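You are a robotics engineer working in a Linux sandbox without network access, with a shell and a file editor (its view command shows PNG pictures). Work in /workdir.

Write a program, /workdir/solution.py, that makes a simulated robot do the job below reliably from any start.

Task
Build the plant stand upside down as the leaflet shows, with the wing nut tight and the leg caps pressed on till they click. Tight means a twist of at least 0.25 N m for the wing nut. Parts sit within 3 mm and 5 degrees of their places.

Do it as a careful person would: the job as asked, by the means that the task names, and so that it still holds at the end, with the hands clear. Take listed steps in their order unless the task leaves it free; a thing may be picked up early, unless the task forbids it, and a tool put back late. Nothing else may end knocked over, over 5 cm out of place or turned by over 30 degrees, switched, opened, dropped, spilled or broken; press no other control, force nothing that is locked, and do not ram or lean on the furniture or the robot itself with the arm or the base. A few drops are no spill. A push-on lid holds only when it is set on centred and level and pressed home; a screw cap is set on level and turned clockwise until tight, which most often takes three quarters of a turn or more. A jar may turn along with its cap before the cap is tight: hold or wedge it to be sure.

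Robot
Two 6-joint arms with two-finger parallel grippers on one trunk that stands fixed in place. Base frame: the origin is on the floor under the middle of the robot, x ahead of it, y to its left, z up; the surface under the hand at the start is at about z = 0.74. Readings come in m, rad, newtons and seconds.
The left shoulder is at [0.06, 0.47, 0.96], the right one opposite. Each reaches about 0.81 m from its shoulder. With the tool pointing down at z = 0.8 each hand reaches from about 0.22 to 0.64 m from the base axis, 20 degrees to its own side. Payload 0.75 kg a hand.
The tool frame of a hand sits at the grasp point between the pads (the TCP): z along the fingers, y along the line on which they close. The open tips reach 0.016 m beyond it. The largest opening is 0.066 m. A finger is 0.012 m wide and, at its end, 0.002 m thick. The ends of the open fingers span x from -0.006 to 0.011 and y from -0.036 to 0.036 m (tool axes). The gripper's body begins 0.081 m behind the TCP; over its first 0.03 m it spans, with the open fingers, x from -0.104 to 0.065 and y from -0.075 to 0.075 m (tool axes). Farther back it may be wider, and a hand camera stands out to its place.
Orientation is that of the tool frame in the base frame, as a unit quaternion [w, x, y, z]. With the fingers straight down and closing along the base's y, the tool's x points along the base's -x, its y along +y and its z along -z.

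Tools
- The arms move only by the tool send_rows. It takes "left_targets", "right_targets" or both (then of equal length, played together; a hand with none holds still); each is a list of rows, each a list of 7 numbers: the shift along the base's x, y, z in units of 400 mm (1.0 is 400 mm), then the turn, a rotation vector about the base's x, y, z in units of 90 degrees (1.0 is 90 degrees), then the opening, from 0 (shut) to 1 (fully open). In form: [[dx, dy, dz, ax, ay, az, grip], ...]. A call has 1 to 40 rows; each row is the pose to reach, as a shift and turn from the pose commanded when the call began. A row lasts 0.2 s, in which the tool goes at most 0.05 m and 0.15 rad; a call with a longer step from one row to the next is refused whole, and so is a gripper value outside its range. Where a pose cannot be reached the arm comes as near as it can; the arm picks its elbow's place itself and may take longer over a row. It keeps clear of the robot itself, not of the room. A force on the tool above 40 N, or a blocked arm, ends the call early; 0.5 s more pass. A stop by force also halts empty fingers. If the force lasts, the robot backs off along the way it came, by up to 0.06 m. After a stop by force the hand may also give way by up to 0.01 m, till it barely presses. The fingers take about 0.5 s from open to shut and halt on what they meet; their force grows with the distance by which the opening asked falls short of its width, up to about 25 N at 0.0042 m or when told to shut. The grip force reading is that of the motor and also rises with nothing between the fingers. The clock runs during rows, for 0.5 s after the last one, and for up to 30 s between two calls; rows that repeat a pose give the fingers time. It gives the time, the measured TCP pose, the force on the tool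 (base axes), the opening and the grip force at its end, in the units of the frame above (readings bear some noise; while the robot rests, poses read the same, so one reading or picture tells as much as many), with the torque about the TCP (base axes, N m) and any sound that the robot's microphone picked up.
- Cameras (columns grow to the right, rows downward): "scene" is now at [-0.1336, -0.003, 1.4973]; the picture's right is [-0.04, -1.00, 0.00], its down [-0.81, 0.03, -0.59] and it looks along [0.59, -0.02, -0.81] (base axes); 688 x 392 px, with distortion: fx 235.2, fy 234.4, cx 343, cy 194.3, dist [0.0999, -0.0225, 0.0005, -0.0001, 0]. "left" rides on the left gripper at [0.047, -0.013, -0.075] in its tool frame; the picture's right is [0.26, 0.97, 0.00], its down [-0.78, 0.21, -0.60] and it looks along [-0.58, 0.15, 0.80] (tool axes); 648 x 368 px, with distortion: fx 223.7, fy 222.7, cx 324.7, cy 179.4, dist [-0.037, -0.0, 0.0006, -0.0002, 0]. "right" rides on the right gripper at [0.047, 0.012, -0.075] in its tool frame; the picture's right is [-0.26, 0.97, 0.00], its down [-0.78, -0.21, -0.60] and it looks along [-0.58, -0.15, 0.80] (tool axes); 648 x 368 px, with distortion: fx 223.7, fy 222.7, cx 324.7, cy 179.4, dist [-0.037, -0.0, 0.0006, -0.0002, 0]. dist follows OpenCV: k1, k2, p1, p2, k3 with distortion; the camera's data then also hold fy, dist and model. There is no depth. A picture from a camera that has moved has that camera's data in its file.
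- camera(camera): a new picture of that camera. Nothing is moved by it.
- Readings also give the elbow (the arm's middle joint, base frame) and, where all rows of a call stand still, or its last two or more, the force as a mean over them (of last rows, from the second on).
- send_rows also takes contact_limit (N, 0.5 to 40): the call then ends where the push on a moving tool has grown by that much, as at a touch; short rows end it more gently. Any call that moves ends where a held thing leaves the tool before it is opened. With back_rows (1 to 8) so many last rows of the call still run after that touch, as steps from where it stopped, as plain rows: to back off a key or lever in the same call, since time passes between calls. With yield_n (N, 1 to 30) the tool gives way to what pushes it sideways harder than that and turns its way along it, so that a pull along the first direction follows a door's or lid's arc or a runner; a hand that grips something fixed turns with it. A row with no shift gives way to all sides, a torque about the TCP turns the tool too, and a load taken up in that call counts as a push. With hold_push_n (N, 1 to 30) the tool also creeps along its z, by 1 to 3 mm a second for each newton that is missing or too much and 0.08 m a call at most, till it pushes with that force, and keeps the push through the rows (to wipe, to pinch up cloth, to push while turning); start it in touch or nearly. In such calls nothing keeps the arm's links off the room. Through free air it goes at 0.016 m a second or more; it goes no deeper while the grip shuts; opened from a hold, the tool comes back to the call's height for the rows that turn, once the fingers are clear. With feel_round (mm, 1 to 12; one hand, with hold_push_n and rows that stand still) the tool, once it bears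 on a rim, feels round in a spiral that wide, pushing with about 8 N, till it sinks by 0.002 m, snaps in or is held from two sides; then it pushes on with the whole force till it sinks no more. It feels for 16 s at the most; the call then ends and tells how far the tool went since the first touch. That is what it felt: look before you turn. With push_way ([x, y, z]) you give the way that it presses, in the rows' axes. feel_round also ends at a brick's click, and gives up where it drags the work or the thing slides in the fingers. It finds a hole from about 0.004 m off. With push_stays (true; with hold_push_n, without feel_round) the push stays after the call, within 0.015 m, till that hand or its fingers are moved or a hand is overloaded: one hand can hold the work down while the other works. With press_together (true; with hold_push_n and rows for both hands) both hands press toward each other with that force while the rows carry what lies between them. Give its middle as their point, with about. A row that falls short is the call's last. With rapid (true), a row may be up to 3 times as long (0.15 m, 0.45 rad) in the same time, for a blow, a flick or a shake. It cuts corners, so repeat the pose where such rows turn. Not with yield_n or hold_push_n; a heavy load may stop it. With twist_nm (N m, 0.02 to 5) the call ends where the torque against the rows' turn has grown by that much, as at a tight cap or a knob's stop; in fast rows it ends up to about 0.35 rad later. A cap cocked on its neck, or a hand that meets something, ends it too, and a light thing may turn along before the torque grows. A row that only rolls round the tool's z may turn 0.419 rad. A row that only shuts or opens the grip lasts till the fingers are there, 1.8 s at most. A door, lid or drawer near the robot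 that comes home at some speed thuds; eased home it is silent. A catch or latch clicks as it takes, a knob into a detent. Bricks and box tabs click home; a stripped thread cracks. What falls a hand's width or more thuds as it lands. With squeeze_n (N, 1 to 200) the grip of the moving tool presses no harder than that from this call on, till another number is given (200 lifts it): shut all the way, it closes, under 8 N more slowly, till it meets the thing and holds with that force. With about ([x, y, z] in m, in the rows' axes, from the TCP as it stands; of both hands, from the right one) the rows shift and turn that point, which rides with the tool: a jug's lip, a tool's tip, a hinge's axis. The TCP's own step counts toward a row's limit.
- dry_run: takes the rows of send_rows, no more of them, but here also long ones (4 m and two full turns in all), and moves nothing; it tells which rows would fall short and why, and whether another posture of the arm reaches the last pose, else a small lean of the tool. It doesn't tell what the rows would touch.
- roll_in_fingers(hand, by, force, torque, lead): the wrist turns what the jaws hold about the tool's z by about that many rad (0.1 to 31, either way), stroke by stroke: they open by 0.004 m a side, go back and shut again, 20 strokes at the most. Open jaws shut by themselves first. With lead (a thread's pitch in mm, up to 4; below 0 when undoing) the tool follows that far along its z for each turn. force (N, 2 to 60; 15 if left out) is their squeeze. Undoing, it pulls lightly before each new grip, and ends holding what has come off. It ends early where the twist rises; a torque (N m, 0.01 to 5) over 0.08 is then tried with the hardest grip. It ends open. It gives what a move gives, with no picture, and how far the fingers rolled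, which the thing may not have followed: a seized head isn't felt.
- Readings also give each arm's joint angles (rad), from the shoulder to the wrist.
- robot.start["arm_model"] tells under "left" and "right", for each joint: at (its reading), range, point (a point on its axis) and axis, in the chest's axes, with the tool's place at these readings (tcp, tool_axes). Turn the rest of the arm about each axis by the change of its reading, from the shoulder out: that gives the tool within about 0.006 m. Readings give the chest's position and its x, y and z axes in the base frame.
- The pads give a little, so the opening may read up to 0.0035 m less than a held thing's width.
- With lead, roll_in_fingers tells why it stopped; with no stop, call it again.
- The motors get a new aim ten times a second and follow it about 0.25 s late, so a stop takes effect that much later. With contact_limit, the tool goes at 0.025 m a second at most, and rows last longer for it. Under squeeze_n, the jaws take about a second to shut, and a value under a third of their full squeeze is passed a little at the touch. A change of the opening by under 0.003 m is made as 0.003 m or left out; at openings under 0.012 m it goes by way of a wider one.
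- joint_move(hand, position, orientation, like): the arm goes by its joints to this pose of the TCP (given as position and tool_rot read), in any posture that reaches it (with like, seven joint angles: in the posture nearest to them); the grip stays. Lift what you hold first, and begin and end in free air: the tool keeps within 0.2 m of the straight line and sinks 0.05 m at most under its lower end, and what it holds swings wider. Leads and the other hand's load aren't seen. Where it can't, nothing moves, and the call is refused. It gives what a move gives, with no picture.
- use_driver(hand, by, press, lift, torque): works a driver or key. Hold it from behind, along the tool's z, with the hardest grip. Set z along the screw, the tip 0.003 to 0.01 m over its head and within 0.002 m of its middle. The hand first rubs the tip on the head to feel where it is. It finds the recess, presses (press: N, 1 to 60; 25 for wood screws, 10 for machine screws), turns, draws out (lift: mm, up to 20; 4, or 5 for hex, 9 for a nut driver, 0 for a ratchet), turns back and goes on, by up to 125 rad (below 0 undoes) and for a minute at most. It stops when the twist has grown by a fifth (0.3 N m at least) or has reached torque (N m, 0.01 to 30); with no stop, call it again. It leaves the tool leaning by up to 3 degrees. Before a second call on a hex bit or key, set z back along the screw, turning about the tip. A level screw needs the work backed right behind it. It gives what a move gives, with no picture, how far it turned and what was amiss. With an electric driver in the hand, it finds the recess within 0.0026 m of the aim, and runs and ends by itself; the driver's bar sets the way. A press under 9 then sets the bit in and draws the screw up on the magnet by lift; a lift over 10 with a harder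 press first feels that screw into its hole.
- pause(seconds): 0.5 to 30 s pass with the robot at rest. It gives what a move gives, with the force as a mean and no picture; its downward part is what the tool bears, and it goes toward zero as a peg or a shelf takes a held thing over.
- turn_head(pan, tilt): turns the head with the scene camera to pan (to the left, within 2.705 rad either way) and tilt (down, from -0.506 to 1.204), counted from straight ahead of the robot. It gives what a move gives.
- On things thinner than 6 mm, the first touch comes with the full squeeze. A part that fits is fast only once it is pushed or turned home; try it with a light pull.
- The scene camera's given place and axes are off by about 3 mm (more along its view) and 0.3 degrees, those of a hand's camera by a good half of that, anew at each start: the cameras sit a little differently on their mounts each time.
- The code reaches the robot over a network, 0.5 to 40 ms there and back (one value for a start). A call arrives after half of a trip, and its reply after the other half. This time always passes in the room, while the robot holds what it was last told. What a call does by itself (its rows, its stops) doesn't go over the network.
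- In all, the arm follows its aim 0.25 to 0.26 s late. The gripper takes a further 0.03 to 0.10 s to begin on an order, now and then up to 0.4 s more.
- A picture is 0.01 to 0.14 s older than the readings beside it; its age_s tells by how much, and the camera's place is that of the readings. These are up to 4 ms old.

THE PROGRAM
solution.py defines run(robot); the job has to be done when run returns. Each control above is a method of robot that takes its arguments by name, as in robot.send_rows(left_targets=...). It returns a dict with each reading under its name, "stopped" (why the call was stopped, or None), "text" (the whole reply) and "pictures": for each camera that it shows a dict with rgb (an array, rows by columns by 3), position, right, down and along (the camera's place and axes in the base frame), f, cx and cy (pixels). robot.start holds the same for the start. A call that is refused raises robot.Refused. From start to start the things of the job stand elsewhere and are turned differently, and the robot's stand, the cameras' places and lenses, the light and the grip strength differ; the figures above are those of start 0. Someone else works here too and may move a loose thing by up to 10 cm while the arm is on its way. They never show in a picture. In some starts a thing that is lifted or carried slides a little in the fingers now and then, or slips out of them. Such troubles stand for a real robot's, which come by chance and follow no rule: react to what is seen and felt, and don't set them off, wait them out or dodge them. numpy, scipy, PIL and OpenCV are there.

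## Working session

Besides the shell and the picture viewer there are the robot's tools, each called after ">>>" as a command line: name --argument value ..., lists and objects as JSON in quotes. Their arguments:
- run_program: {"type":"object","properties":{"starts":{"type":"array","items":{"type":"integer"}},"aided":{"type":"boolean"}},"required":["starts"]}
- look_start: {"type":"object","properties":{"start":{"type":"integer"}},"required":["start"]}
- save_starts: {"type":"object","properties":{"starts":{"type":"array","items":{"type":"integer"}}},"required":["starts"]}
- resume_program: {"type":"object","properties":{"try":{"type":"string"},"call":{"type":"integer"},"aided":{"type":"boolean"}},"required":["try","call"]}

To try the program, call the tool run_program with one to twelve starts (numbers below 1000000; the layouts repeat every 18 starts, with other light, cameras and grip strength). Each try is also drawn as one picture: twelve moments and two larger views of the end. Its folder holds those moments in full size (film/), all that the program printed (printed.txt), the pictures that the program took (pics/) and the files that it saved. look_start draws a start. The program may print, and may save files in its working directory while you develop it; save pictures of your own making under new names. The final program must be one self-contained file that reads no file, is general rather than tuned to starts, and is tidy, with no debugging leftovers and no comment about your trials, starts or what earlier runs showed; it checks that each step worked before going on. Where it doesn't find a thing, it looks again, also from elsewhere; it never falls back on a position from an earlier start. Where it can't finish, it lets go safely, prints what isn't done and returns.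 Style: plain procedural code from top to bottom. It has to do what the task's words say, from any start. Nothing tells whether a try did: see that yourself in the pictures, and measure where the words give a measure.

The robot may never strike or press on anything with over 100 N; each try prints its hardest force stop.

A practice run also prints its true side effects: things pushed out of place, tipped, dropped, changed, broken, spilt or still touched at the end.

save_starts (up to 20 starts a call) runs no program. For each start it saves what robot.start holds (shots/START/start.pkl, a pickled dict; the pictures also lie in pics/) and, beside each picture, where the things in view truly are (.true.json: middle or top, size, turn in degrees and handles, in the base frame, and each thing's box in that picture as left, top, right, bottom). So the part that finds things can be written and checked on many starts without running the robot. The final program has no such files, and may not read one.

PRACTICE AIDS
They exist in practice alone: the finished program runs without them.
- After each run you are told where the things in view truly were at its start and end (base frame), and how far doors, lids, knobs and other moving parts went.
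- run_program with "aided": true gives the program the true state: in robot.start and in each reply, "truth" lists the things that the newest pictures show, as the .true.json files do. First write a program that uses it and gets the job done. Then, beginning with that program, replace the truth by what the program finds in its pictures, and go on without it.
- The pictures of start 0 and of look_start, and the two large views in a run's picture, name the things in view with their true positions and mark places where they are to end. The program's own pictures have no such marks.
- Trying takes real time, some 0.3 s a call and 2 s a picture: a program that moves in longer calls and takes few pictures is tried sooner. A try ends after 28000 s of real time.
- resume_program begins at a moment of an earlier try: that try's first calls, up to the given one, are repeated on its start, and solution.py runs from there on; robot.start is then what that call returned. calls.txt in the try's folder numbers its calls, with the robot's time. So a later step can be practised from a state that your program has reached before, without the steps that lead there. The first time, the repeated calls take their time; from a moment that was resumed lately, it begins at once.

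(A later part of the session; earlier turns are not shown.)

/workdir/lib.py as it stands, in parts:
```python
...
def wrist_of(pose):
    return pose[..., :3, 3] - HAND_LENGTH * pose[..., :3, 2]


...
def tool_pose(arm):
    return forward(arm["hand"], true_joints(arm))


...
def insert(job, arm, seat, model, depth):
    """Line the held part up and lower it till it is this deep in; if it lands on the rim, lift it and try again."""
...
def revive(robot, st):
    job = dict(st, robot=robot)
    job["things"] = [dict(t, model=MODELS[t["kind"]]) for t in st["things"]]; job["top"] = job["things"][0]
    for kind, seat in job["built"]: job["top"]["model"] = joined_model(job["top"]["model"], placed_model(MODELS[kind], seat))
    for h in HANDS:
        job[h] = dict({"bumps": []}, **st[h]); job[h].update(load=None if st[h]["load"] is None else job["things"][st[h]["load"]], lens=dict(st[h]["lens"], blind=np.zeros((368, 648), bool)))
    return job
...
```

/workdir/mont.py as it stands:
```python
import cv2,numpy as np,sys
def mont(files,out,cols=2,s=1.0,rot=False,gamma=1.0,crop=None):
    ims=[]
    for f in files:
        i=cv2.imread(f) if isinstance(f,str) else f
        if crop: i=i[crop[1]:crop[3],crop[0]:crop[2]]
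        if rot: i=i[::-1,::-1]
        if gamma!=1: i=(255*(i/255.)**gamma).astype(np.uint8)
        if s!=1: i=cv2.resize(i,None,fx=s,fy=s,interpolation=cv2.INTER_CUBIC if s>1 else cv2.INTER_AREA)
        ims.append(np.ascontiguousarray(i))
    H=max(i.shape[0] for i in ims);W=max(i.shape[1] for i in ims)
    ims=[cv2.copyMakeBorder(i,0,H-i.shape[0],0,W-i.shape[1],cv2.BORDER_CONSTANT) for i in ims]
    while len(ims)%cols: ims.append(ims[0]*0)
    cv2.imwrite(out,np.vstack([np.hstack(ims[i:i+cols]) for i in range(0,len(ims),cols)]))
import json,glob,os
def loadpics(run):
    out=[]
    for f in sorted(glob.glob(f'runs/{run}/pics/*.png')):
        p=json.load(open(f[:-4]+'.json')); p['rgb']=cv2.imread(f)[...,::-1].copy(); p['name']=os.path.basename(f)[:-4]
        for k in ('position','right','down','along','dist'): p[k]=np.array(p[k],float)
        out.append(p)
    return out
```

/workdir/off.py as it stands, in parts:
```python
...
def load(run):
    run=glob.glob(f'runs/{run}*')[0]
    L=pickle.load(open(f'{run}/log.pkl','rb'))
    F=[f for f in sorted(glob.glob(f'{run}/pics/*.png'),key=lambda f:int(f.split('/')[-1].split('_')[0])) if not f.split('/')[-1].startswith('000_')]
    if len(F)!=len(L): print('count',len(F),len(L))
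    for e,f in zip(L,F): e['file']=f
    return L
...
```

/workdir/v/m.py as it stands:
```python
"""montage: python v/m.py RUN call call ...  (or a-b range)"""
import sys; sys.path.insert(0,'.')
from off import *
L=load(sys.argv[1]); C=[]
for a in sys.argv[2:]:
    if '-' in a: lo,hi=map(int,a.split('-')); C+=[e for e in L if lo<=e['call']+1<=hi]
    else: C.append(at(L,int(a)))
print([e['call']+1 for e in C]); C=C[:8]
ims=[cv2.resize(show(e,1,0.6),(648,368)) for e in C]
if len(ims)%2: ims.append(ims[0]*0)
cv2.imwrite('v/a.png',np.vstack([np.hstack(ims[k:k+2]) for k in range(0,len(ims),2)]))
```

```bash
cd /workdir; cut -c1-150 runs/024_start82/notes.txt | grep -v "^TEXT" | head -120
```

```text
 took left cap [0.456 0.232 0.74 ] lean 0.0 op 0.0221 [-0.5  0.5 -2.1] call 548
DROP cap (0.42, 0.3) 0.13
  below 61 0.76 [   0.3  -57.7  -97.1 -128.2  -14.2    3.3]
 took left cap [0.399 0.401 0.74 ] lean 0.0 op 0.0221 [ 0.1 -0.   0. ] call 561
DROP cap (0.33, 0.21) 0.15
  below 59 0.6 [  -0.7   11.   -56.6   60.1  441.9 -525.6]
== fit_cap call 567 t 1
  found cap [0.407 0.277 0.751] -143 tilt 1.57 93 0.95
  found cap [0.338 0.195 0.74 ] 24 tilt 0.0 81 0.96
 relocate left cap to [0.344 0.316 0.74 ]
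 took left cap [0.337 0.194 0.74 ] lean 0.3 op 0.0314 [ 0.8 -0.7 -0.3] call 576
  hold cap 28 0.32 [  1.8  -0.4  -6.2   3.2 102.5   4.7]
  hold cap 28 0.32 [  0.8  -0.2 -11.2  -6.4 147.6 -15.5]
 took left cap [0.344 0.317 0.74 ] lean 0.0 op 0.0221 [ 0.1 -0.6 -1. ] call 592
 took left cap [0.344 0.316 0.74 ] lean 0.0 op 0.0221 [ 0.6 -0.2  0.3] call 603
  felt [22.1 22.1]
  mouth 57.1 [48.3 56.7 57.4 67.3]
 took left cap [0.408 0.276 0.754] lean 0.02 op 0.0221 [-0.3 -0.3 -0.2] call 614
 took left cap [0.407 0.277 0.753] lean 0.01 op 0.0221 [-0.7  0.7 -1. ] call 623
  felt [22.1 22.1]
  mouth 57.0 [53.9 56.6 61.5 85.9]
 took left cap [0.344 0.316 0.74 ] lean 0.14 op 0.0221 [0.9 0.3 0.4] call 634
 bring left cap cost 0.16 torque 5.5 r 0.574
  aligned 1 [-0.2 -0.3  0.5 -1.   1.  -0.8] call 643
  sink 0:15.4 0:13.1 0:12.9 3:8.5
  in [-0.3  0.   8.2  4.2  1.   0.4]
  sink 0:4.3 0:0.3
  press 10 [506.4 111.  875.3] [ 3.  -2.5 12.4] 
  press 15 [506.7 110.7 874.3] [-1.6  0.2 14.1] heard: snap
 inspect cap 98 0.99 [  0.4   0.2  -1.6   1.2 -16.   -1.4] call 656
  cap [  0.4   0.2  -1.6   1.2 -16.   -1.4]
== fit_cap call 656 t 7
 took left cap [0.403 0.284 0.74 ] lean 0.0 op 0.0221 [ 0.   0.2 -0.3] call 663
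 bring left cap cost 0.06 torque 3.7 r 0.41
  aligned 2 [ 0.1 -0.2 -0.2 -2.5  0.5 -0.7] call 674
  sink 0:16.5 0:14.1 0:12.4 0:9.8 0:8.3
  in [ 0.4  0.9  8.3  5.3 -5.  -3.1]
  sink 0:5.5 0:3.6 0:2.6 3:0.2
  press 10 [316.3 152.2 875.4] [ 1.1 -2.1 11.8] heard: snap
 inspect cap 92 0.98 [ 0.   0.5 -1.4  5.5 -2.7  0.2] call 689
  cap [ 0.   0.5 -1.4  5.5 -2.7  0.2]
 took right cap [ 0.371 -0.437  0.74 ] lean 0.0 op 0.0224 [ 0.3 -0.3 -2.3] call 695
DROP cap (0.42, -0.3) 0.13
  below 70 0.71 [ 17.2  -1.7 -66.7 -20.2  81.2  -9.1]
 took right cap [ 0.506 -0.48   0.74 ] lean 0.0 op 0.0221 [ 0.   0.7 -0.5] call 706
DROP cap (0.4, -0.03) 0.15
  below 57 0.71 [   0.3   -7.6    8.8 -138.4  -67.4 -274.9]
== fit_cap call 713 t 9
  found cap [ 0.42  -0.334  0.751] 0 tilt 1.57 66 0.92
 took right cap [ 0.42  -0.333  0.752] lean 0.02 op 0.0186 [0.5 0.4 0.1] call 720
 took right cap [ 0.421 -0.332  0.751] lean 0.01 op 0.0221 [-0.2 -0.5 -0.3] call 729
  felt [18.6 22.1]
 tip right cap 1.57 to [ 0.428 -0.357  0.741]
 took right cap [ 0.421 -0.331  0.751] lean 0.69 op 0.0221 [-0.5 -0.3  0.2] call 741
 took right cap [ 0.43 -0.36  0.74] lean 0.0 op 0.0221 [ 0.3  0.4 -1.8] call 756
 took right cap [ 0.431 -0.359  0.74 ] lean 0.0 op 0.0221 [-0.2 -0.6  0.2] call 765
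  felt [22.1 22.1]
  mouth 90.6 [ 83.3  87.   94.7 100.9]
  see cap 51 0.53 [  -4.8   -0.8   19.6   10.6 -159.6   21.7]
  see cap 41 0.55 [  9.5 -15.4   3.6 108.6  -6.8 117.9]
  found cap [ 0.579 -0.055  0.74 ] -13 tilt 0.0 91 0.93
SETBACK the cap is not where it was call 774
== fit_cap call 774 t 13
 took right cap [ 0.431 -0.36   0.74 ] lean 0.0 op 0.0221 [-0.2  0.2 -0.7] call 779
 bring right cap cost 0.06 torque 5.6 r 0.565
  aligned 1 [ 0.2  0.4 -0.2  0.3 -3.2  1.1] call 788
  sink 0:16.8 0:16.0 3:12.4 0:9.7 0:6.9
  in [-0.6 -0.5  6.6  2.3  3.4 -0.2]
  sink 0:2.1 0:0.1
  press 10 [464.1 -77.5 874.7] [-0.6 -0.7  7.5] heard: snap
 inspect cap 97 0.98 [ -0.6  -0.1  -0.6  16.9 -23.3  -4.8] call 801
  cap [ -0.6  -0.1  -0.6  16.9 -23.3  -4.8]
== fit_cap call 801 t 13
 took right cap [ 0.577 -0.047  0.74 ] lean 0.6 op 0.0198 [0.5 1.  0.8] call 808
  hold cap 36 0.77 [  1.  -12.5   6.5 -51.4   1.4  -6.6]
 bring right cap cost 0.48 torque 3.7 r 0.491
  aligned 1 [-0.2 -0.   0.5 -7.5 -1.8  0.7] call 817
  sink 0:19.1 3:18.3 6:17.8
  in [-0.6  1.8 17.6  8.4 -1.5 -7.5]
  aligned 1 [ 0.4  0.  -0.2 -0.3 -4.1 11.5] call 825
  sink 0:17.6 3:17.5 6:17.4
  in [-0.4  1.8 17.5  7.9  2.7 -7. ]
  aligned 1 [ 0.3 -0.4 -0.3  5.4  0.8  1.1] call 834
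  sink 0:17.1 3:17.2 6:17.1
  in [-0.4  0.  17.6  7.1  0.4 -5.7]
  aligned 4 [-0.2  0.9 -0.3  3.1  4.1 -3.7] call 857
  sink 0:17.7 3:17.8 6:17.7
  hold cap 40 0.87 [ -0.5  -2.3   1.1 -56.6  -1.1   2.9]
  in [  0.8  -1.1  18.6 -56.2  -0.   -5.1]
  aligned 1 [  0.6   0.1   0.4  -7.4 -11.5   6.5] call 867
  sink 0:18.4 3:18.3 6:17.7
  in [ -1.2   1.3  18.  -17.2   7.7 -21.5]
SETBACK the cap does not go on call 871
== fit_cap call 871 t 16
 took right cap [ 0.314 -0.126  0.74 ] lean 0.0 op 0.0221 [-0.2 -0.6  0. ] call 884
 took right cap [ 0.313 -0.127  0.74 ] lean 0.0 op 0.0182 [ 0.7 -0.2  0.5] call 893
  felt [22.1 18.2]
 relocate right cap to [ 0.307 -0.193  0.751]
 took right cap [ 0.305 -0.132  0.752] lean 0.01 op 0.0221 [ 0.  -0.3  0.1] call 904
  hold cap 44 0.79 [  -0.1  -12.8    0.7 -324.5   -4.9   -1.7]
 tip right cap 1.59 to [ 0.317 -0.188  0.741]
 took right cap [ 0.306 -0.194  0.751] lean 0.7 op 0.0221 [ 0.6 -0.3  0.5] call 921
  hold cap 37 0.97 [  -0.1  -11.7  -10.4 -320.3   -4.3    3.1]
 took right cap [ 0.326 -0.19   0.74 ] lean 0.0 op 0.0218 [-0.9  0.2 -0.3] call 938
 took right cap [ 0.326 -0.19   0.74 ] lean 0.0 op 0.0218 [ 0.1 -0.8 -0.1] call 947
  felt [21.8 21.8]
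  mouth 23.7 [56.5 57.8 58.2 58.3]
 tip right cap 3.14 to [ 0.325 -0.192  0.754]
short [-0.0305  0.0735 -0.0059 -0.0804 -0.0756  0.0572]
SETBACK the right arm fell short of its goal call 957
== fit_cap call 957 t 23
 tip right cap 3.13 to [ 0.325 -0.192  0.754]
short [-0.0284  0.0868 -0.0178 -0.0837 -0.0522  0.0658]
SETBACK the right arm fell short of its goal call 961
== fit_cap call 961 t 24
 tip right cap 3.14 to [ 0.325 -0.193  0.754]
short [-0.0355  0.0852 -0.0055 -0.1099 -0.0784  0.0927]
SETBACK the right arm fell short of its goal call 965
== fit_cap call 965 t 25
 tip right cap 3.16 to [ 0.325 -0.192  0.754]
```

```bash
cd /workdir; grep -n "^TEXT" runs/024_start82/notes.txt | cut -c1-330 | head -4; cat > v/o2.py <<'E'
import sys; sys.path.insert(0,'.')
from off import *
n,st=pickle.load(open('runs/024_start82/state_0957.pkl','rb')); job=revive(None,st); arm=job['right']
print(tool_pose(arm).round(3), arm['joints'], wrist_of(tool_pose(arm)))
E
python v/o2.py; grep -h "robot's body" runs/02[0-2]*/notes.txt | wc -l; grep -l "robot's body" runs/02[0-2]*/notes.txt; python v/m.py 024_start82 716 734 737 742 745 752 953 980
```

```text
3:TEXT heard: thud
7:TEXT heard: thud
31:TEXT heard: snap
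42:TEXT heard: snap
[[ 0.903 -0.213  0.374  0.307]
 [-0.198 -0.977 -0.078 -0.186]
 [ 0.382 -0.004 -0.924  0.788]
 [ 0.     0.     0.     1.   ]] [ 1.0575  0.393   2.1242 -0.7261  0.6213 -1.25  ] [ 0.232  -0.1708  0.9726]
7
runs/021_start77/notes.txt
runs/022_start77/notes.txt
[715, 733, 736, 743, 746, 752, 951, 979]
```

View /workdir/v/a.png

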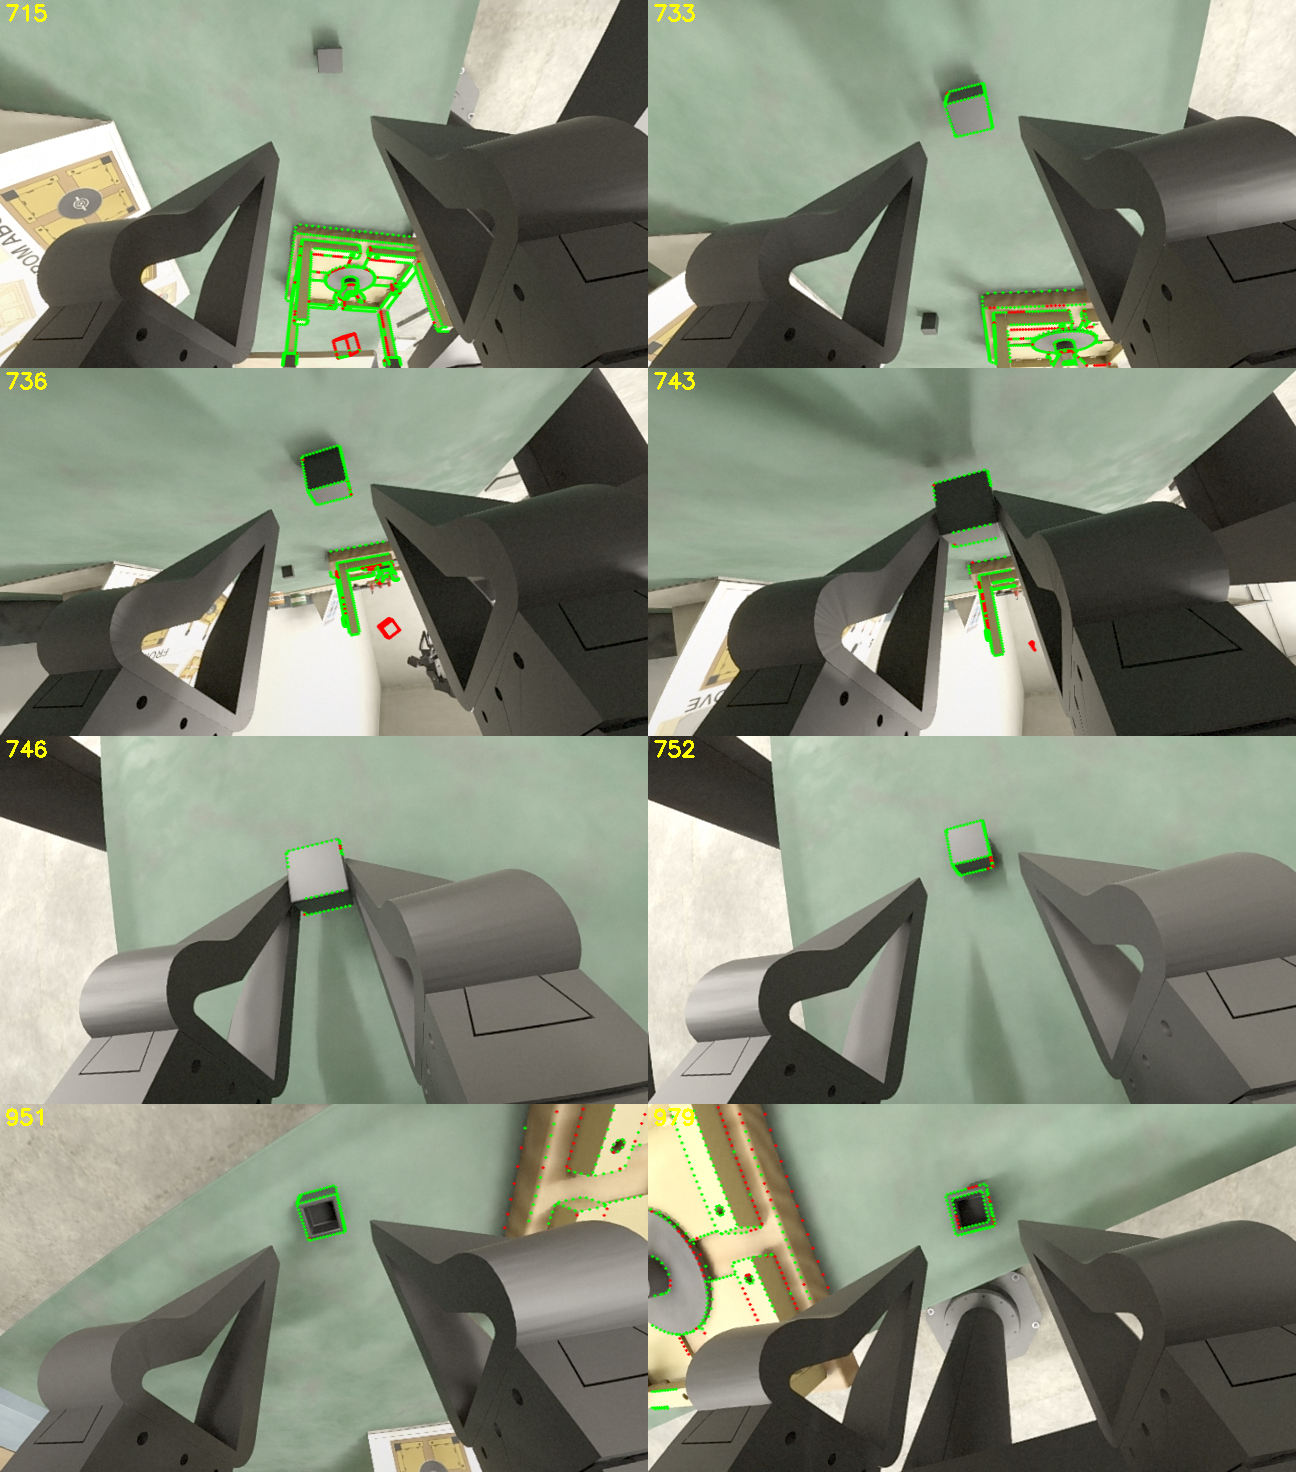

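```bash
cd /workdir && ls && wc -l src/*.py && ls runs | tail -5
```

```text
X.pkl
a1.py
a2.py
a3.py
a4.py
a5.py
a6.py
a7.py
build.py
c1.py
c2.py
c3.py
c4.py
d1.pkl
d2.pkl
ds.py
e1.py
e2.py
e3.py
e4.py
e5.py
e6.py
ed.py
exp_common.py
fake.py
fing.pkl
kin.py
lay.py
lib.py
models.py
mont.py
off.py
old
pics
plan.py
plot.py
rep.py
runs
shots
solution.py
src
start0
sv.py
t1.py
t10.py
t11.py
t12.py
t13.py
t14.py
t15.py
t16.py
t17.py
t18.py
t19.py
t2.py
t20.py
t21.py
t22.py
t23.py
t3.py
t4.py
t5.py
t6.py
t6b.py
t7.py
t8.py
t9.py
v
vis.py
    44 src/dbg.py
   158 src/p1_geometry.py
   210 src/p2_models.py
   185 src/p3_vision.py
   171 src/p4_motion.py
   151 src/p5_ways.py
   121 src/p6_look.py
   275 src/p7_survey.py
   481 src/p8_handle.py
   571 src/p9_build.py
    37 src/xdrop.py
    29 src/xlook.py
     4 src/xplan.py
     8 src/xrun.py
  2445 total
022_start82
022_start83
022_start84
023_start82
024_start82
```

```bash
cd /workdir && cat src/p8*.py
```

```text
# ---------------------------------------------------------------- choosing grasps
# A grasp is a tool pose in the frame of a thing. Costs are infinite for what cannot be done.

def grasp_set(yaws, pitches, height, depth, across=0.003):
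    """The pads meet on the thing's axis at this height, and the tips reach that much farther."""
    yaw, pitch = (grid.ravel() for grid in np.meshgrid(yaws, pitches))
    axes = pointing_down(yaw, pitch)
    return frame(axes, np.outer(height + 0.0015 * np.abs(np.sin(pitch)), UP) - axes @ (across, 0, TIP[2] - depth))


QUARTERS, ALL_ROUND, PITCHES = np.arange(4) * np.pi / 2, np.arange(16) * np.pi / 8, np.arange(-7, 8) * 0.15
GRASPS = dict(top=grasp_set(ALL_ROUND, PITCHES, 0.017, 0.007), leg=grasp_set(QUARTERS, PITCHES, 0.105, 0.008),
              disc=grasp_set(ALL_ROUND, PITCHES, 0.0105, 0.004), cap=grasp_set(QUARTERS, PITCHES, 0.0125, 0.004),
              nut=grasp_set((0, np.pi), PITCHES, 0.0072, 0.0035))
DRAGGING_GRASPS = np.concatenate([grasp_set(QUARTERS, PITCHES, 0.055, 0.007),
                                  shifted(grasp_set(QUARTERS[::2], PITCHES, 0.0115, 0.004), (0.072, 0, 0)),
                                  shifted(grasp_set(QUARTERS[1::2], PITCHES, 0.0115, 0.004), (0, 0.072, 0))])
FISHING_GRASPS = grasp_set(ALL_ROUND, PITCHES, 0.0, 0.004)
SCREWING_GRASPS = grasp_set((0, np.pi), [0], 0.0068, 0.0035, 0.0005)
WIDTH = dict(top=0.0098, leg=0.016, disc=0.029, nut=0.0195, cap=0.023)
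MASS = dict(top=0.0, leg=0.63, disc=0.06, nut=0.02, cap=0.01)
BALANCE = dict(leg=(0.02, 0.02, 0.03))
TIPPING_HEIGHT = dict(nut=0.0165, cap=CAP_HEIGHT / 2)
FINGER_ROOM, HOVER = 0.022, 0.045


def backed(poses, distance):
    return shifted(poses, -distance * poses[..., :3, 2])


def burden_of(kind, grasps):
    return MASS[kind], place_of(inverse(grasps), BALANCE.get(kind, (0, 0, 0)))


def too_heavy(arm, kind, poses, grasps):
    """For tool poses with their grasps, whether the shoulder could not raise the thing there."""
    mass, centres = burden_of(kind, grasps)
    if mass < 0.3:
        return np.zeros(poses.shape[:-2], bool)
    return overloaded(arm["hand"], backward(arm["hand"], poses), (mass * 1.05, centres[..., None, :]))


def hand_costs(arm, blocks, poses, width):
    """What it costs to have the open hand at these poses, and to come and go along the fingers."""
    costs = np.full(len(poses), np.inf)
    able = reachable(arm, poses, 0.03) & reachable(arm, backed(poses, HOVER), 0.01)
    if able.any():
        poses, points = poses[able], gripper_points(min(FULL_OPENING, width + FINGER_ROOM))
        gap = np.min([clearance(blocks, apply(backed(poses, back), points)) for back in (0, HOVER / 2, HOVER)], 0)
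        floor = apply(poses, points)[..., 2].min(1) - TABLE
        joints = backward(arm["hand"], poses) - arm["offsets"]
        cramp = np.maximum(0, 0.15 - np.minimum(joints - JOINT_LOW, JOINT_HIGH - joints)).sum(1)
        lean = np.arccos(np.clip(-poses[:, 2, 2], -1, 1))
        cost = 60 * np.maximum(0, 0.015 - gap) + 3 * cramp + 0.7 * lean + 0.05 * np.abs(joints[:, 5])
        for bump in arm["bumps"]:
            cost += 3 * (np.linalg.norm(poses[:, :3] - bump[:3], axis=1) @ (0.08, 0.08, 0.08, 1) < 0.07)
        costs[able] = np.where((gap > 0.002) & (floor > 0.0012), cost, np.inf)
    return costs


def pick_costs(job, arm, thing, grasps, blocks=None, lifting=True):
    poses = thing["pose"] @ grasps
    costs = hand_costs(arm, blocks or obstacles(job), poses, grip_width(thing["kind"], grasps))
    return np.where(lifting & too_heavy(arm, thing["kind"], poses, grasps), np.inf, costs)


def grip_width(kind, grasps):
    """The nut is the wider when its wings come between the pads."""
    return 0.048 if kind == "nut" and np.any(np.abs(grasps[..., 0, 1]) > 0.3) else WIDTH[kind]


# ---------------------------------------------------------------- picking up and setting down

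def held_pose(arm):
    return tool_pose(arm) @ arm["hold"]


def holding(arm):
    return abs(arm["opening"] - arm["width"] + 0.0014) < (0.008 if arm["width"] > 0.04 else 0.004)


def pinched(arm, hold):
    """The pose nearest to a hold in which the thing is midway between the pads and its flat sides lie flush with them."""
    axes = hold[:3, :3]
    if arm["load"]["kind"] in ("leg", "cap"):
        face = axes[:, np.abs(axes[1]).argmax()]
        axes = rotation(np.cross(face, (0, np.sign(face[1]), 0)) / np.sinc(np.arccos(min(1, abs(face[1]))) / np.pi)) @ axes
    return frame(axes, place_of(hold, arm["pinch"]) * (1, 0, 1) - axes @ arm["pinch"])


def check_hold(job, arm, view):
    """See how the thing sits between the pads now: it may have slid or swung, and the nut may have spun."""
    kind, model, camera, hold = arm["load"]["kind"], arm["load"]["model"], inverse(arm["mount"]), pinched(arm, arm["hold"])
    effect = np.kron(np.eye(2), hold[:3, :3])
    effect[:3, 3:] = hold[:3, :3] @ np.cross(np.eye(3), arm["pinch"]).T
    swing, spin = 0.05 if kind == "leg" else 0.006, 0.1 if kind == "nut" else 0.015
    strict, lax = (effect.T @ trust(0.003, 0.0005 * give, 0.003, 0.005 * give, swing, spin) @ effect for give in (0.05, 1))

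    def best_of(trials, handicap):
        fit = max((refine(view, model, camera @ trial, strict) for trial in trials), key=merit)
        fit = refine(view, model, fit["pose"], lax, spreads=(1.5, 1, 1))
        return dict(fit, rank=merit(fit) * handicap)

    fit, pivot = best_of([hold], 1), frame(np.eye(3), TIP - (0, 0, 0.005))
    if kind == "nut" and fit["share"] < 0.88:
        spun = [shifted(hold, (x, 0, 0)) @ upright(0, 0, 0, turn) for x in (-0.002, 0, 0.002) for turn in np.linspace(-0.75, 0.75, 13)]
        fit = max(fit, best_of(spun, 0.97), key=lambda fit: fit["rank"])
    if fit["share"] < 0.7:
        slides = [frame(about(1, turn), (0, 0, slide)) for slide in (0, 0.005, 0.01) for turn in np.linspace(-0.3, 0.3, 13)]
        fit = max(fit, best_of([pivot @ slide @ inverse(pivot) @ hold for slide in slides], 0.8), key=lambda fit: fit["rank"])
    note("  hold", kind, fit["count"], round(fit["share"], 2), mm(difference(camera @ arm["hold"], fit["pose"]))) if VERBOSE or fit["share"] < 0.7 or np.abs(difference(camera @ arm["hold"], fit["pose"]) * (1, 1, 1, 0.1, 0.1, 0.02)).max() > 0.003 else 0  #D
    if not holding(arm):
        raise Setback("the %s has slipped" % kind)
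    good = fit["share"] > (0.45 if np.linalg.norm(difference(camera @ hold, fit["pose"])[:3]) < 0.003 else 0.62)
    if good:
        arm["hold"] = arm["mount"] @ fit["pose"]
    return good


def take_hold(job, arm, thing, grasp):
    """Go to a thing, look, and shut the fingers on it."""
    arm["width"] = grip_width(thing["kind"], grasp)
    travel(job, arm, backed(thing["pose"] @ grasp, HOVER))
    set_opening(job, arm, arm["width"] + FINGER_ROOM)
    for _ in range(3):
        view = hand_view(job, arm)
        seen = see_again(job, view, thing)
        watch(job, view)
        if tilt_of(thing["pose"]) < 1e-6:
            seen = levelled(seen, seen[2, 3])
        if thing["kind"] == "disc":
            seen = seen @ upright(0, 0, 0, yaw_of(inverse(seen) @ tool_pose(arm) @ inverse(grasp)))
        change = difference(tool_pose(arm), backed(seen @ grasp, HOVER))
        if np.linalg.norm(change * (1, 1, 1, 0.05, 0.05, 0.05)) < 0.008:
            break
        if np.isinf(hand_costs(arm, obstacles(job), (thing["pose"] @ grasp)[None], arm["width"])[0]):
            raise Setback("the %s needs another grasp" % thing["kind"])
        glide(job, arm, backed(seen @ grasp, HOVER))
    glide(job, arm, backed(seen @ grasp, 0.003))
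    settle(job, arm, seen @ grasp)
    set_opening(job, arm, 0)
    hold = inverse(tool_pose(arm)) @ seen
    note(" took", arm["hand"], thing["kind"], thing["pose"][:3, 3].round(3), "lean", round(np.arccos(-tool_pose(arm)[2, 2]), 2), "op", arm["opening"], mm(difference(hold @ grasp, np.eye(4))[:3]), "call", job["calls"])  #D
    if thing["dropped"] and arm["opening"] > 0.003:
        arm["width"] = arm["opening"] + 0.001
    if not holding(arm):
        open_and_leave(job, arm)
        lose(thing)
        raise Setback("the fingers missed the %s" % thing["kind"])
    arm.update(load=thing, grasp=grasp, pinch=place_of(grasp, TIP) if thing["kind"] == "leg" else thing["model"]["middle"])
    arm["hold"] = pinched(arm, hold)


def raise_load(job, arm, height):
    """Lift straight up; where the shoulder is too weak, by the elbow."""
    arm["burden"] = burden_of(arm["load"]["kind"], inverse(arm["hold"]))
    goal = shifted(tool_pose(arm), UP * height)
    if overloaded(arm["hand"], true_joints(arm), arm["burden"]):
        for _ in range(3):
            steer(job, arm, goal, TIP, 0.0001, 0.002)
    else:
        glide(job, arm, goal)


def pick(job, arm, thing, grasp):
    take_hold(job, arm, thing, grasp)
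    raise_load(job, arm, 0.015)
    check_hold(job, arm, hand_view(job, arm))


def open_and_leave(job, arm):
    set_opening(job, arm, arm["width"] + FINGER_ROOM)
    glide(job, arm, backed(tool_pose(arm), HOVER))


def let_go(job, arm):
    thing = arm["load"]
    thing["pose"] = at_rest(job, thing, held_pose(arm))
    arm.update(load=None, burden=NO_BURDEN)
    follow(job, arm, [true_joints(arm)], free=False)
    open_and_leave(job, arm)


def set_down(job, arm, spot):
    travel(job, arm, shifted(spot, UP * 0.014) @ inverse(arm["hold"]))
    view = hand_view(job, arm)
    check_hold(job, arm, view)
    watch(job, view)
    goal = shifted(spot, -UP * 0.002) @ inverse(arm["hold"])
    goal = shifted(goal, UP * max(0, support_height(job, spot[:3, 3]) - apply(goal, gripper_points(arm["opening"]))[:, 2].min()))
    glide(job, arm, goal, 0.008, free=False)
    steer(job, arm, goal, TIP, free=False)
    let_go(job, arm)


def slide(job, arm, spot):
    """Drag what the fingers hold over the table to a spot, making up for the lag of the soft joints."""
    arm["burden"] = burden_of(arm["load"]["kind"], inverse(arm["hold"]))
    start, lag, done = tool_pose(arm), np.zeros(6), 0.0
    way = difference(start, levelled(spot, held_pose(arm)[2, 3]) @ inverse(arm["hold"]))
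    stride = 0.02 / max(0.02, np.linalg.norm(way * (1, 1, 1, 0.1, 0.1, 0.1)))
    for _ in range(int(12 + 2 / stride)):
        behind = apart(tool_pose(arm), nudged(start, way * done))
        if done == 1 and behind < 0.005:
            break
        done = min(1, done + stride * (behind < 0.014))
        joints = backward(arm["hand"], nudged(start, way * done))
        follow(job, arm, [joints + lag], 0.012, free=False)
        lag += joints - true_joints(arm)
    note("  slid", round(done, 2), mm(behind), "steps", _, "lag", mm(lag), arm["force"])  #D


# ---------------------------------------------------------------- moving things to better places

def free_spots(job, thing, rest, keep_free, on_top):
    """Poses on the table, or on the bare top, at which a thing lying this way has room all round."""
    places, blocks = GROUND[::7, ::7].reshape(-1, 3), obstacles(job, [thing]) + keep_free
    size = np.linalg.norm((thing["model"]["points"] - thing["model"]["middle"])[:, :2], axis=1).max()
    places = places[(inside_table(job, places) > size + 0.02) & (places[:, 0] < 0.62)]
    ring = np.vstack([round_edge(0, 0, 0.01, min(radius, 0.05), 16)[:, :3] for radius in (size, size / 2, 0)])
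    places = places[clearance(blocks, places[:, None] + ring) > (0.012 if size > 0.04 else 0.028)]
    if on_top:
        raised = apply(job["top"]["pose"], round_edge(0, 0, 0, 0.06, 12)[:, :3])
        places = np.vstack([places, raised[clearance(obstacles(job, [thing, job["top"]]), raised[:, None] + ring) > 0.035]])
    tipped = shifted(rest, -place_of(rest, thing["model"]["middle"]) * (1, 1, 0))
    spots = (frame(about(2, ALL_ROUND + yaw_of(thing["pose"])), places[:, None]) @ tipped).reshape(-1, 4, 4)
    return spots[clearance(blocks, apply(spots, thing["model"]["points"])) > 0.014] if thing["kind"] == "leg" else spots


def sliding_room(job, arm, thing, grasp, spot):
    """The clearance on the straight way over the table."""
    start = thing["pose"] @ grasp
    poses = np.array([nudged(start, difference(start, spot @ grasp) * share) for share in np.linspace(0, 1, 16)])
    if not reachable(arm, poses).all():
        return -1.0
    points = np.vstack([gripper_points(WIDTH[thing["kind"]]), apply(inverse(grasp), thing["model"]["points"])])
    gaps = clearance(obstacles(job, [thing]), apply(poses, points))
    return (gaps - min(gaps[0] - 0.002, 0.008)).min()


def choose_spot(job, arm, thing, grasps, costs, rest, taker, wanted, keep_free=(), sliding=False):
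    """A grasp, and a spot from which the taker can then lift the thing with a wanted grasp."""
    kind, hand, middle = thing["kind"], arm["hand"], thing["model"]["middle"]
    order = np.argsort(costs)[:min(16, np.isfinite(costs).sum())]
    spots = free_spots(job, thing, rest, list(keep_free), taker is not arm and not job["built"] and kind != "leg")
    if len(order) == 0 or len(spots) == 0:
        return None
    grasps, costs, blocks = grasps[order], costs[order], obstacles(job, [thing])
    later = spots[:, None] @ wanted
    able = reachable(taker, later, 0.1)
    able[able] = ~too_heavy(taker, kind, shifted(later[able], UP * 0.02), wanted[np.nonzero(able)[1]])
    spots = spots[able.any(1) | (len(wanted) == 0)]
    before, after = backward(hand, thing["pose"] @ grasps), backward(hand, spots[:, None] @ grasps)
    places = place_of(spots, middle)
    stretch = np.linalg.norm((places - SHOULDER[taker["hand"]])[:, :2], axis=1)
    total = costs + np.abs(after - before) @ (0, 0, 0, 0.1, 0.1, 0.6 if sliding else 0.1)
    total += (5 * np.linalg.norm(places - place_of(thing["pose"], middle), axis=1) + 6 * np.maximum(0, np.abs(stretch - 0.38) - 0.07))[:, None]
    total[~reachable(arm, spots[:, None] @ grasps, 0.05)] = np.inf
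    if sliding:
        start = place_of(thing["pose"], middle)
        gaps = clearance(blocks, np.linspace(start, places, 12, axis=1) * (1, 1, 0) + UP * (TABLE + 0.005))
        total[gaps < gaps.max(initial=0) - 0.004] = np.inf
    else:
        total[too_heavy(arm, kind, thing["pose"] @ grasps, grasps) & (after[..., 1] < before[:, 1] + 0.03)] = np.inf
    best = np.argsort(total, axis=None)[:min(1500, np.isfinite(total).sum())]
    spot, grasp = np.unravel_index(best, total.shape)
    total = total.ravel()[best] + hand_costs(arm, blocks, spots[spot] @ grasps[grasp], grip_width(kind, grasps))
    for k in np.argsort(total)[:min(400, np.isfinite(total).sum())]:
        if sliding and sliding_room(job, arm, thing, grasps[grasp[k]], spots[spot[k]]) < 0:
            continue
        if len(wanted) == 0 or pick_costs(job, taker, dict(thing, pose=spots[spot[k]]), wanted, blocks).min() < 2:
            return grasps[grasp[k]], spots[spot[k]]
    return None


def relocate(job, arm, thing, taker, wanted, keep_free=(), rest=None, grasps=None):
    """Carry a thing to a better spot, or drag it if it is too heavy out there. False if neither can be done."""
    kind, rest = thing["kind"], RESTS[thing["kind"]][0] if rest is None else rest
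    grasps = GRASPS[kind] if grasps is None else grasps
    plan = choose_spot(job, arm, thing, grasps, pick_costs(job, arm, thing, grasps, lifting=len(wanted) > 0), rest, taker, wanted, keep_free)
    if plan:
        note(" relocate", arm["hand"], kind, "to", plan[1][:3, 3].round(3))  #D
        pick(job, arm, thing, plan[0])
        set_down(job, arm, plan[1])
    elif kind == "leg" and thing["pose"][2, 3] < TABLE + 0.003:
        costs = pick_costs(job, arm, thing, DRAGGING_GRASPS, lifting=False)
        plan = choose_spot(job, arm, thing, DRAGGING_GRASPS, costs, rest, taker, wanted, keep_free, sliding=True)
        if plan:
            note(" drag", arm["hand"], kind, "to", plan[1][:3, 3].round(3))  #D
            take_hold(job, arm, thing, plan[0])
            slide(job, arm, plan[1])
            check_hold(job, arm, hand_view(job, arm))
            let_go(job, arm)
    if plan:
        see_again(job, hand_view(job, arm), thing)
    return plan is not None


def loose(job, kind):
    return [thing for thing in job["things"] if thing["kind"] == kind and thing["pose"] is not None]


def reach_to(arm, thing):
    return np.linalg.norm((thing["pose"][:3, 3] - SHOULDER[arm["hand"]])[:2])


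def surroundings(pose, half):
    return [centred_box(half, half, -0.1, 0.2)], pose


def by_stand(job, margin=0.01):
    return [surroundings(job["top"]["pose"], TOP_HALF + margin)] if job["top"]["pose"] is not None else []


def is_by_stand(job, thing, margin):
    return clearance(by_stand(job, margin), thing["pose"][None, None, :3, 3])[0] < 0


def owner(job, thing):
    """The arm that is to fit a part: the left one takes the disc, the nut and the two legs and caps nearest to it."""
    rank = sum(reach_to(job["left"], other) < reach_to(job["left"], thing) for other in loose(job, thing["kind"]))
    return job["left" if rank + sum(kind == thing["kind"] for kind, _ in job["built"]) < 2 else "right"]


def put_aside(job, thing, keep_free):
    """Move a thing out of the way, with whichever arm can, and leave it in its owner's reach."""
    taker, wanted = owner(job, thing), GRASPS[thing["kind"]][np.abs(GRASPS[thing["kind"]][:, 2, 2]) > 0.999]
    other = job[OTHER_HAND[taker["hand"]]]
    return (relocate(job, taker, thing, taker, wanted, keep_free)
            or relocate(job, other, thing, other if thing["kind"] == "cap" else taker, wanted, keep_free))


def arms_for(job, thing):
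    return sorted((job[hand] for hand in HANDS), key=lambda arm: reach_to(arm, thing))


def fish_out(job, thing):
    """Take a small thing that lies awkwardly by its middle, any way round, and leave it in the open."""
    pose, thing["dropped"] = thing["pose"], True
    grasps = inverse(pose) @ shifted(FISHING_GRASPS, place_of(pose, thing["model"]["middle"]))
    rest, keep_free = shifted(pose, -UP * lowest_of(thing, pose)), by_stand(job, 0.1) + [surroundings(upright(*pose[:3, 3]), 0.01)]
    return any(relocate(job, arm, thing, arm, grasps[FISHING_GRASPS[:, 2, 2] < -0.999], keep_free, rest, grasps) for arm in arms_for(job, thing))


def clear_round(job, arm, thing):
    """Get at a thing that is hemmed in: fish it out, or move away what stands nearest to it on the side of the arm."""
    if thing["kind"] in ("cap", "nut") and fish_out(job, thing):
        return
    others = [near for near in job["things"] if near is not thing and near is not job["top"] and near["pose"] is not None]
    way = thing["pose"][:3, 3] + 0.06 * about(2, np.arctan2(*(SHOULDER[arm["hand"]] - thing["pose"][:3, 3])[1::-1]))[:, 0]
    for near in sorted(others, key=lambda near: np.linalg.norm(near["pose"][:3, 3] - way))[:3]:
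        if np.linalg.norm(near["pose"][:3, 3] - way) < 0.17 and put_aside(job, near, by_stand(job) + [surroundings(upright(*way), 0.13)]):
            return
    lose(thing)
    raise Setback("the %s cannot be reached" % thing["kind"])


# ---------------------------------------------------------------- setting up what has fallen over

def on_ground(thing):
    """A level frame under the middle of a small thing, with x along the axis about which it has tipped."""
    pose = thing["pose"]
    return upright(*place_of(pose, thing["model"]["middle"])[:2], max(TABLE, lowest_of(thing, pose)), np.arctan2(pose[1, 0], pose[0, 0]))


def laid(thing, ground, tilt):
    rest = lying(thing["kind"], 0, tilt)
    return ground @ shifted(rest, -place_of(rest, thing["model"]["middle"]) * (1, 1, 0))


def mouth_is_up(view, cap, pose):
    """Whether a cap that is seen at this pose shows a dark hole inside a lighter rim."""
    lid = frame(on_ground(cap)[:3, :3], place_of(pose, cap["model"]["middle"]) + UP * CAP_HEIGHT / 2)

    def brightness(points):
        return sample(view["image"], project(view, apply(inverse(view["pose"]) @ lid, points))).mean(-1)

    rim = np.array([[(out, along, 0) for along in (-0.003, 0, 0.003)] for out in (0.008, 0.009, 0.01)])
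    sides = sorted(brightness(rim @ turn).mean(1).max() for turn in about(2, QUARTERS))
    hole = np.median(brightness(round_edge(0, 0, 0, 0.003, 16)[:, :3]))
    note("  mouth", round(hole, 1), np.round(sides, 1))  #D
    return hole + 2 < 0.65 * (sides[1] + 2)


def feel_cap(job, arm, cap):
    """Find out which face a fallen cap lies on: it is shorter than it is wide. Which end is open, the next look will show."""
    widths = []
    for quarter in range(2):
        grasps = inverse(cap["pose"]) @ on_ground(cap) @ GRASPS["cap"][quarter::2][np.abs(GRASPS["cap"][quarter::2, 2, 2]) > 0.95]
        costs = pick_costs(job, arm, cap, grasps)
        if np.isinf(costs).all():
            return False
        take_hold(job, arm, cap, grasps[costs.argmin()])
        widths.append(arm["opening"])
        let_go(job, arm)
    view = hand_view(job, arm)
    seen = see_again(job, view, cap)
    note("  felt", mm(widths))  #D
    if abs(widths[0] - widths[1]) < 0.0012:
        cap["pose"] = at_rest(job, cap, laid(cap, on_ground(cap), np.pi * mouth_is_up(view, cap, seen)))
    else:
        poses = [laid(cap, on_ground(cap) @ upright(0, 0, 0, yaw), np.pi / 2) for yaw in QUARTERS[np.argmin(widths)::2]]
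        cap["pose"] = max(poses, key=lambda pose: pose[:3, 2] @ cap["pose"][:3, 2])
    cap["dropped"] = False
    return True


def tipping_grasps(thing):
    """Grasps that close along the axis about which a cap or the nut has tipped: the nut by the tips of its wings."""
    pose, ground = thing["pose"], on_ground(thing)
    yaw, pitch = (grid.ravel() for grid in np.meshgrid((-np.pi / 2, np.pi / 2), np.arange(-13, 20) * 0.05))
    axes = pointing_down(yaw_of(ground) + yaw, pitch)
    poses = frame(axes, place_of(pose, UP * TIPPING_HEIGHT[thing["kind"]]) - axes @ (TIP - UP * 0.004))
    lowest = apply(poses, gripper_points(0.03)[:4])[..., 2].min(1)
    return inverse(pose) @ shifted(poses, np.outer(np.maximum(0, ground[2, 3] + 0.0015 - lowest), UP))


def tip_over(job, arm, thing):
    """Pick a thing up with the hand leaning one way and set it down with the hand leaning the other;
    if there is no room for that, take it to where there is."""
    kind, tilt = thing["kind"], np.arctan2(thing["pose"][2, 1], thing["pose"][2, 2]) % (2 * np.pi)
    grasps = tipping_grasps(thing)
    for turn in (1.45, 1.3):
        rest = lying(kind, 0, tilt - turn)
        able = grasps[apply(rest @ grasps, gripper_points(0.06))[..., 2].min(1) > 0.0015]
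        plan = choose_spot(job, arm, thing, able, pick_costs(job, arm, thing, able), rest, arm, able[:0], by_stand(job, 0.06))
        if plan:
            note(" tip", arm["hand"], kind, round(tilt, 2), "to", plan[1][:3, 3].round(3))  #D
            pick(job, arm, thing, plan[0])
            set_down(job, arm, plan[1])
            thing.update(dropped=True, pose=laid(thing, on_ground(dict(thing, pose=plan[1])), np.pi / 2 * (tilt > 2.6)))
            see_again(job, hand_view(job, arm), thing)
            return True
    return relocate(job, arm, thing, arm, able, by_stand(job, 0.06), lying(kind, 0, tilt), grasps)


def take_stock(job, kinds):
    """Find the things of these kinds, and set up those that have fallen over."""
    for _ in range(12):
        find_missing(job, kinds)
        fallen = [thing for kind in kinds for thing in loose(job, kind) if tilt_of(thing["pose"]) > 1 or (kind == "cap" and thing["dropped"])]
        if not fallen:
            return
        thing, arms = fallen[0], arms_for(job, fallen[0])
        remedy = feel_cap if thing["kind"] == "cap" and thing["dropped"] else tip_over
        if is_by_stand(job, thing, 0.02) or not any(remedy(job, arm, thing) for arm in arms):
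            clear_round(job, arms[0], thing)
    raise Setback("the %s does not stand up" % thing["kind"])


# ---------------------------------------------------------------- fetching a part

def make_ready(job, arm, thing, wanted):
    """One move toward having a thing where this arm can lift it with a wanted grasp."""
    if relocate(job, arm, thing, arm, wanted, by_stand(job)):
        return
    if thing["pose"][2, 3] > TABLE + 0.003 and relocate(job, arm, thing, arm, wanted[:0], by_stand(job)):
        return
    if not relocate(job, job[OTHER_HAND[arm["hand"]]], thing, arm, GRASPS[thing["kind"]][::3]):
        clear_round(job, arm, thing)


def fetch(job, arm, kind, grasps, costs, place):
    """Pick up a loose part for a place, with one of these grasps, the costs of whose later use are given."""
    if np.isinf(costs).all():
        raise Setback("the place of the %s is out of reach" % kind)
    for _ in range(5):
        take_stock(job, ["top", kind])
        things = sorted(loose(job, kind), key=lambda thing: reach_to(arm, thing))
        on_stand = [thing for thing in things if thing["pose"][2, 3] > TABLE + 0.003]
        things = on_stand or things
        totals = np.array([costs + pick_costs(job, arm, thing, grasps, lifting=apart(thing["pose"], place) > 0.015)
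                           + 2 * reach_to(arm, thing) for thing in things])
        which, grasp = np.unravel_index(totals.argmin(), totals.shape)
        if np.isfinite(totals.min()) and costs[grasp] < costs.min() + 1.5:
            pick(job, arm, things[which], grasps[grasp])
            return grasp
        make_ready(job, arm, things[0], grasps[np.argsort(costs)[:min(8, (costs < costs.min() + 1).sum())]])
    raise Setback("the %s cannot be brought within reach" % kind)
```

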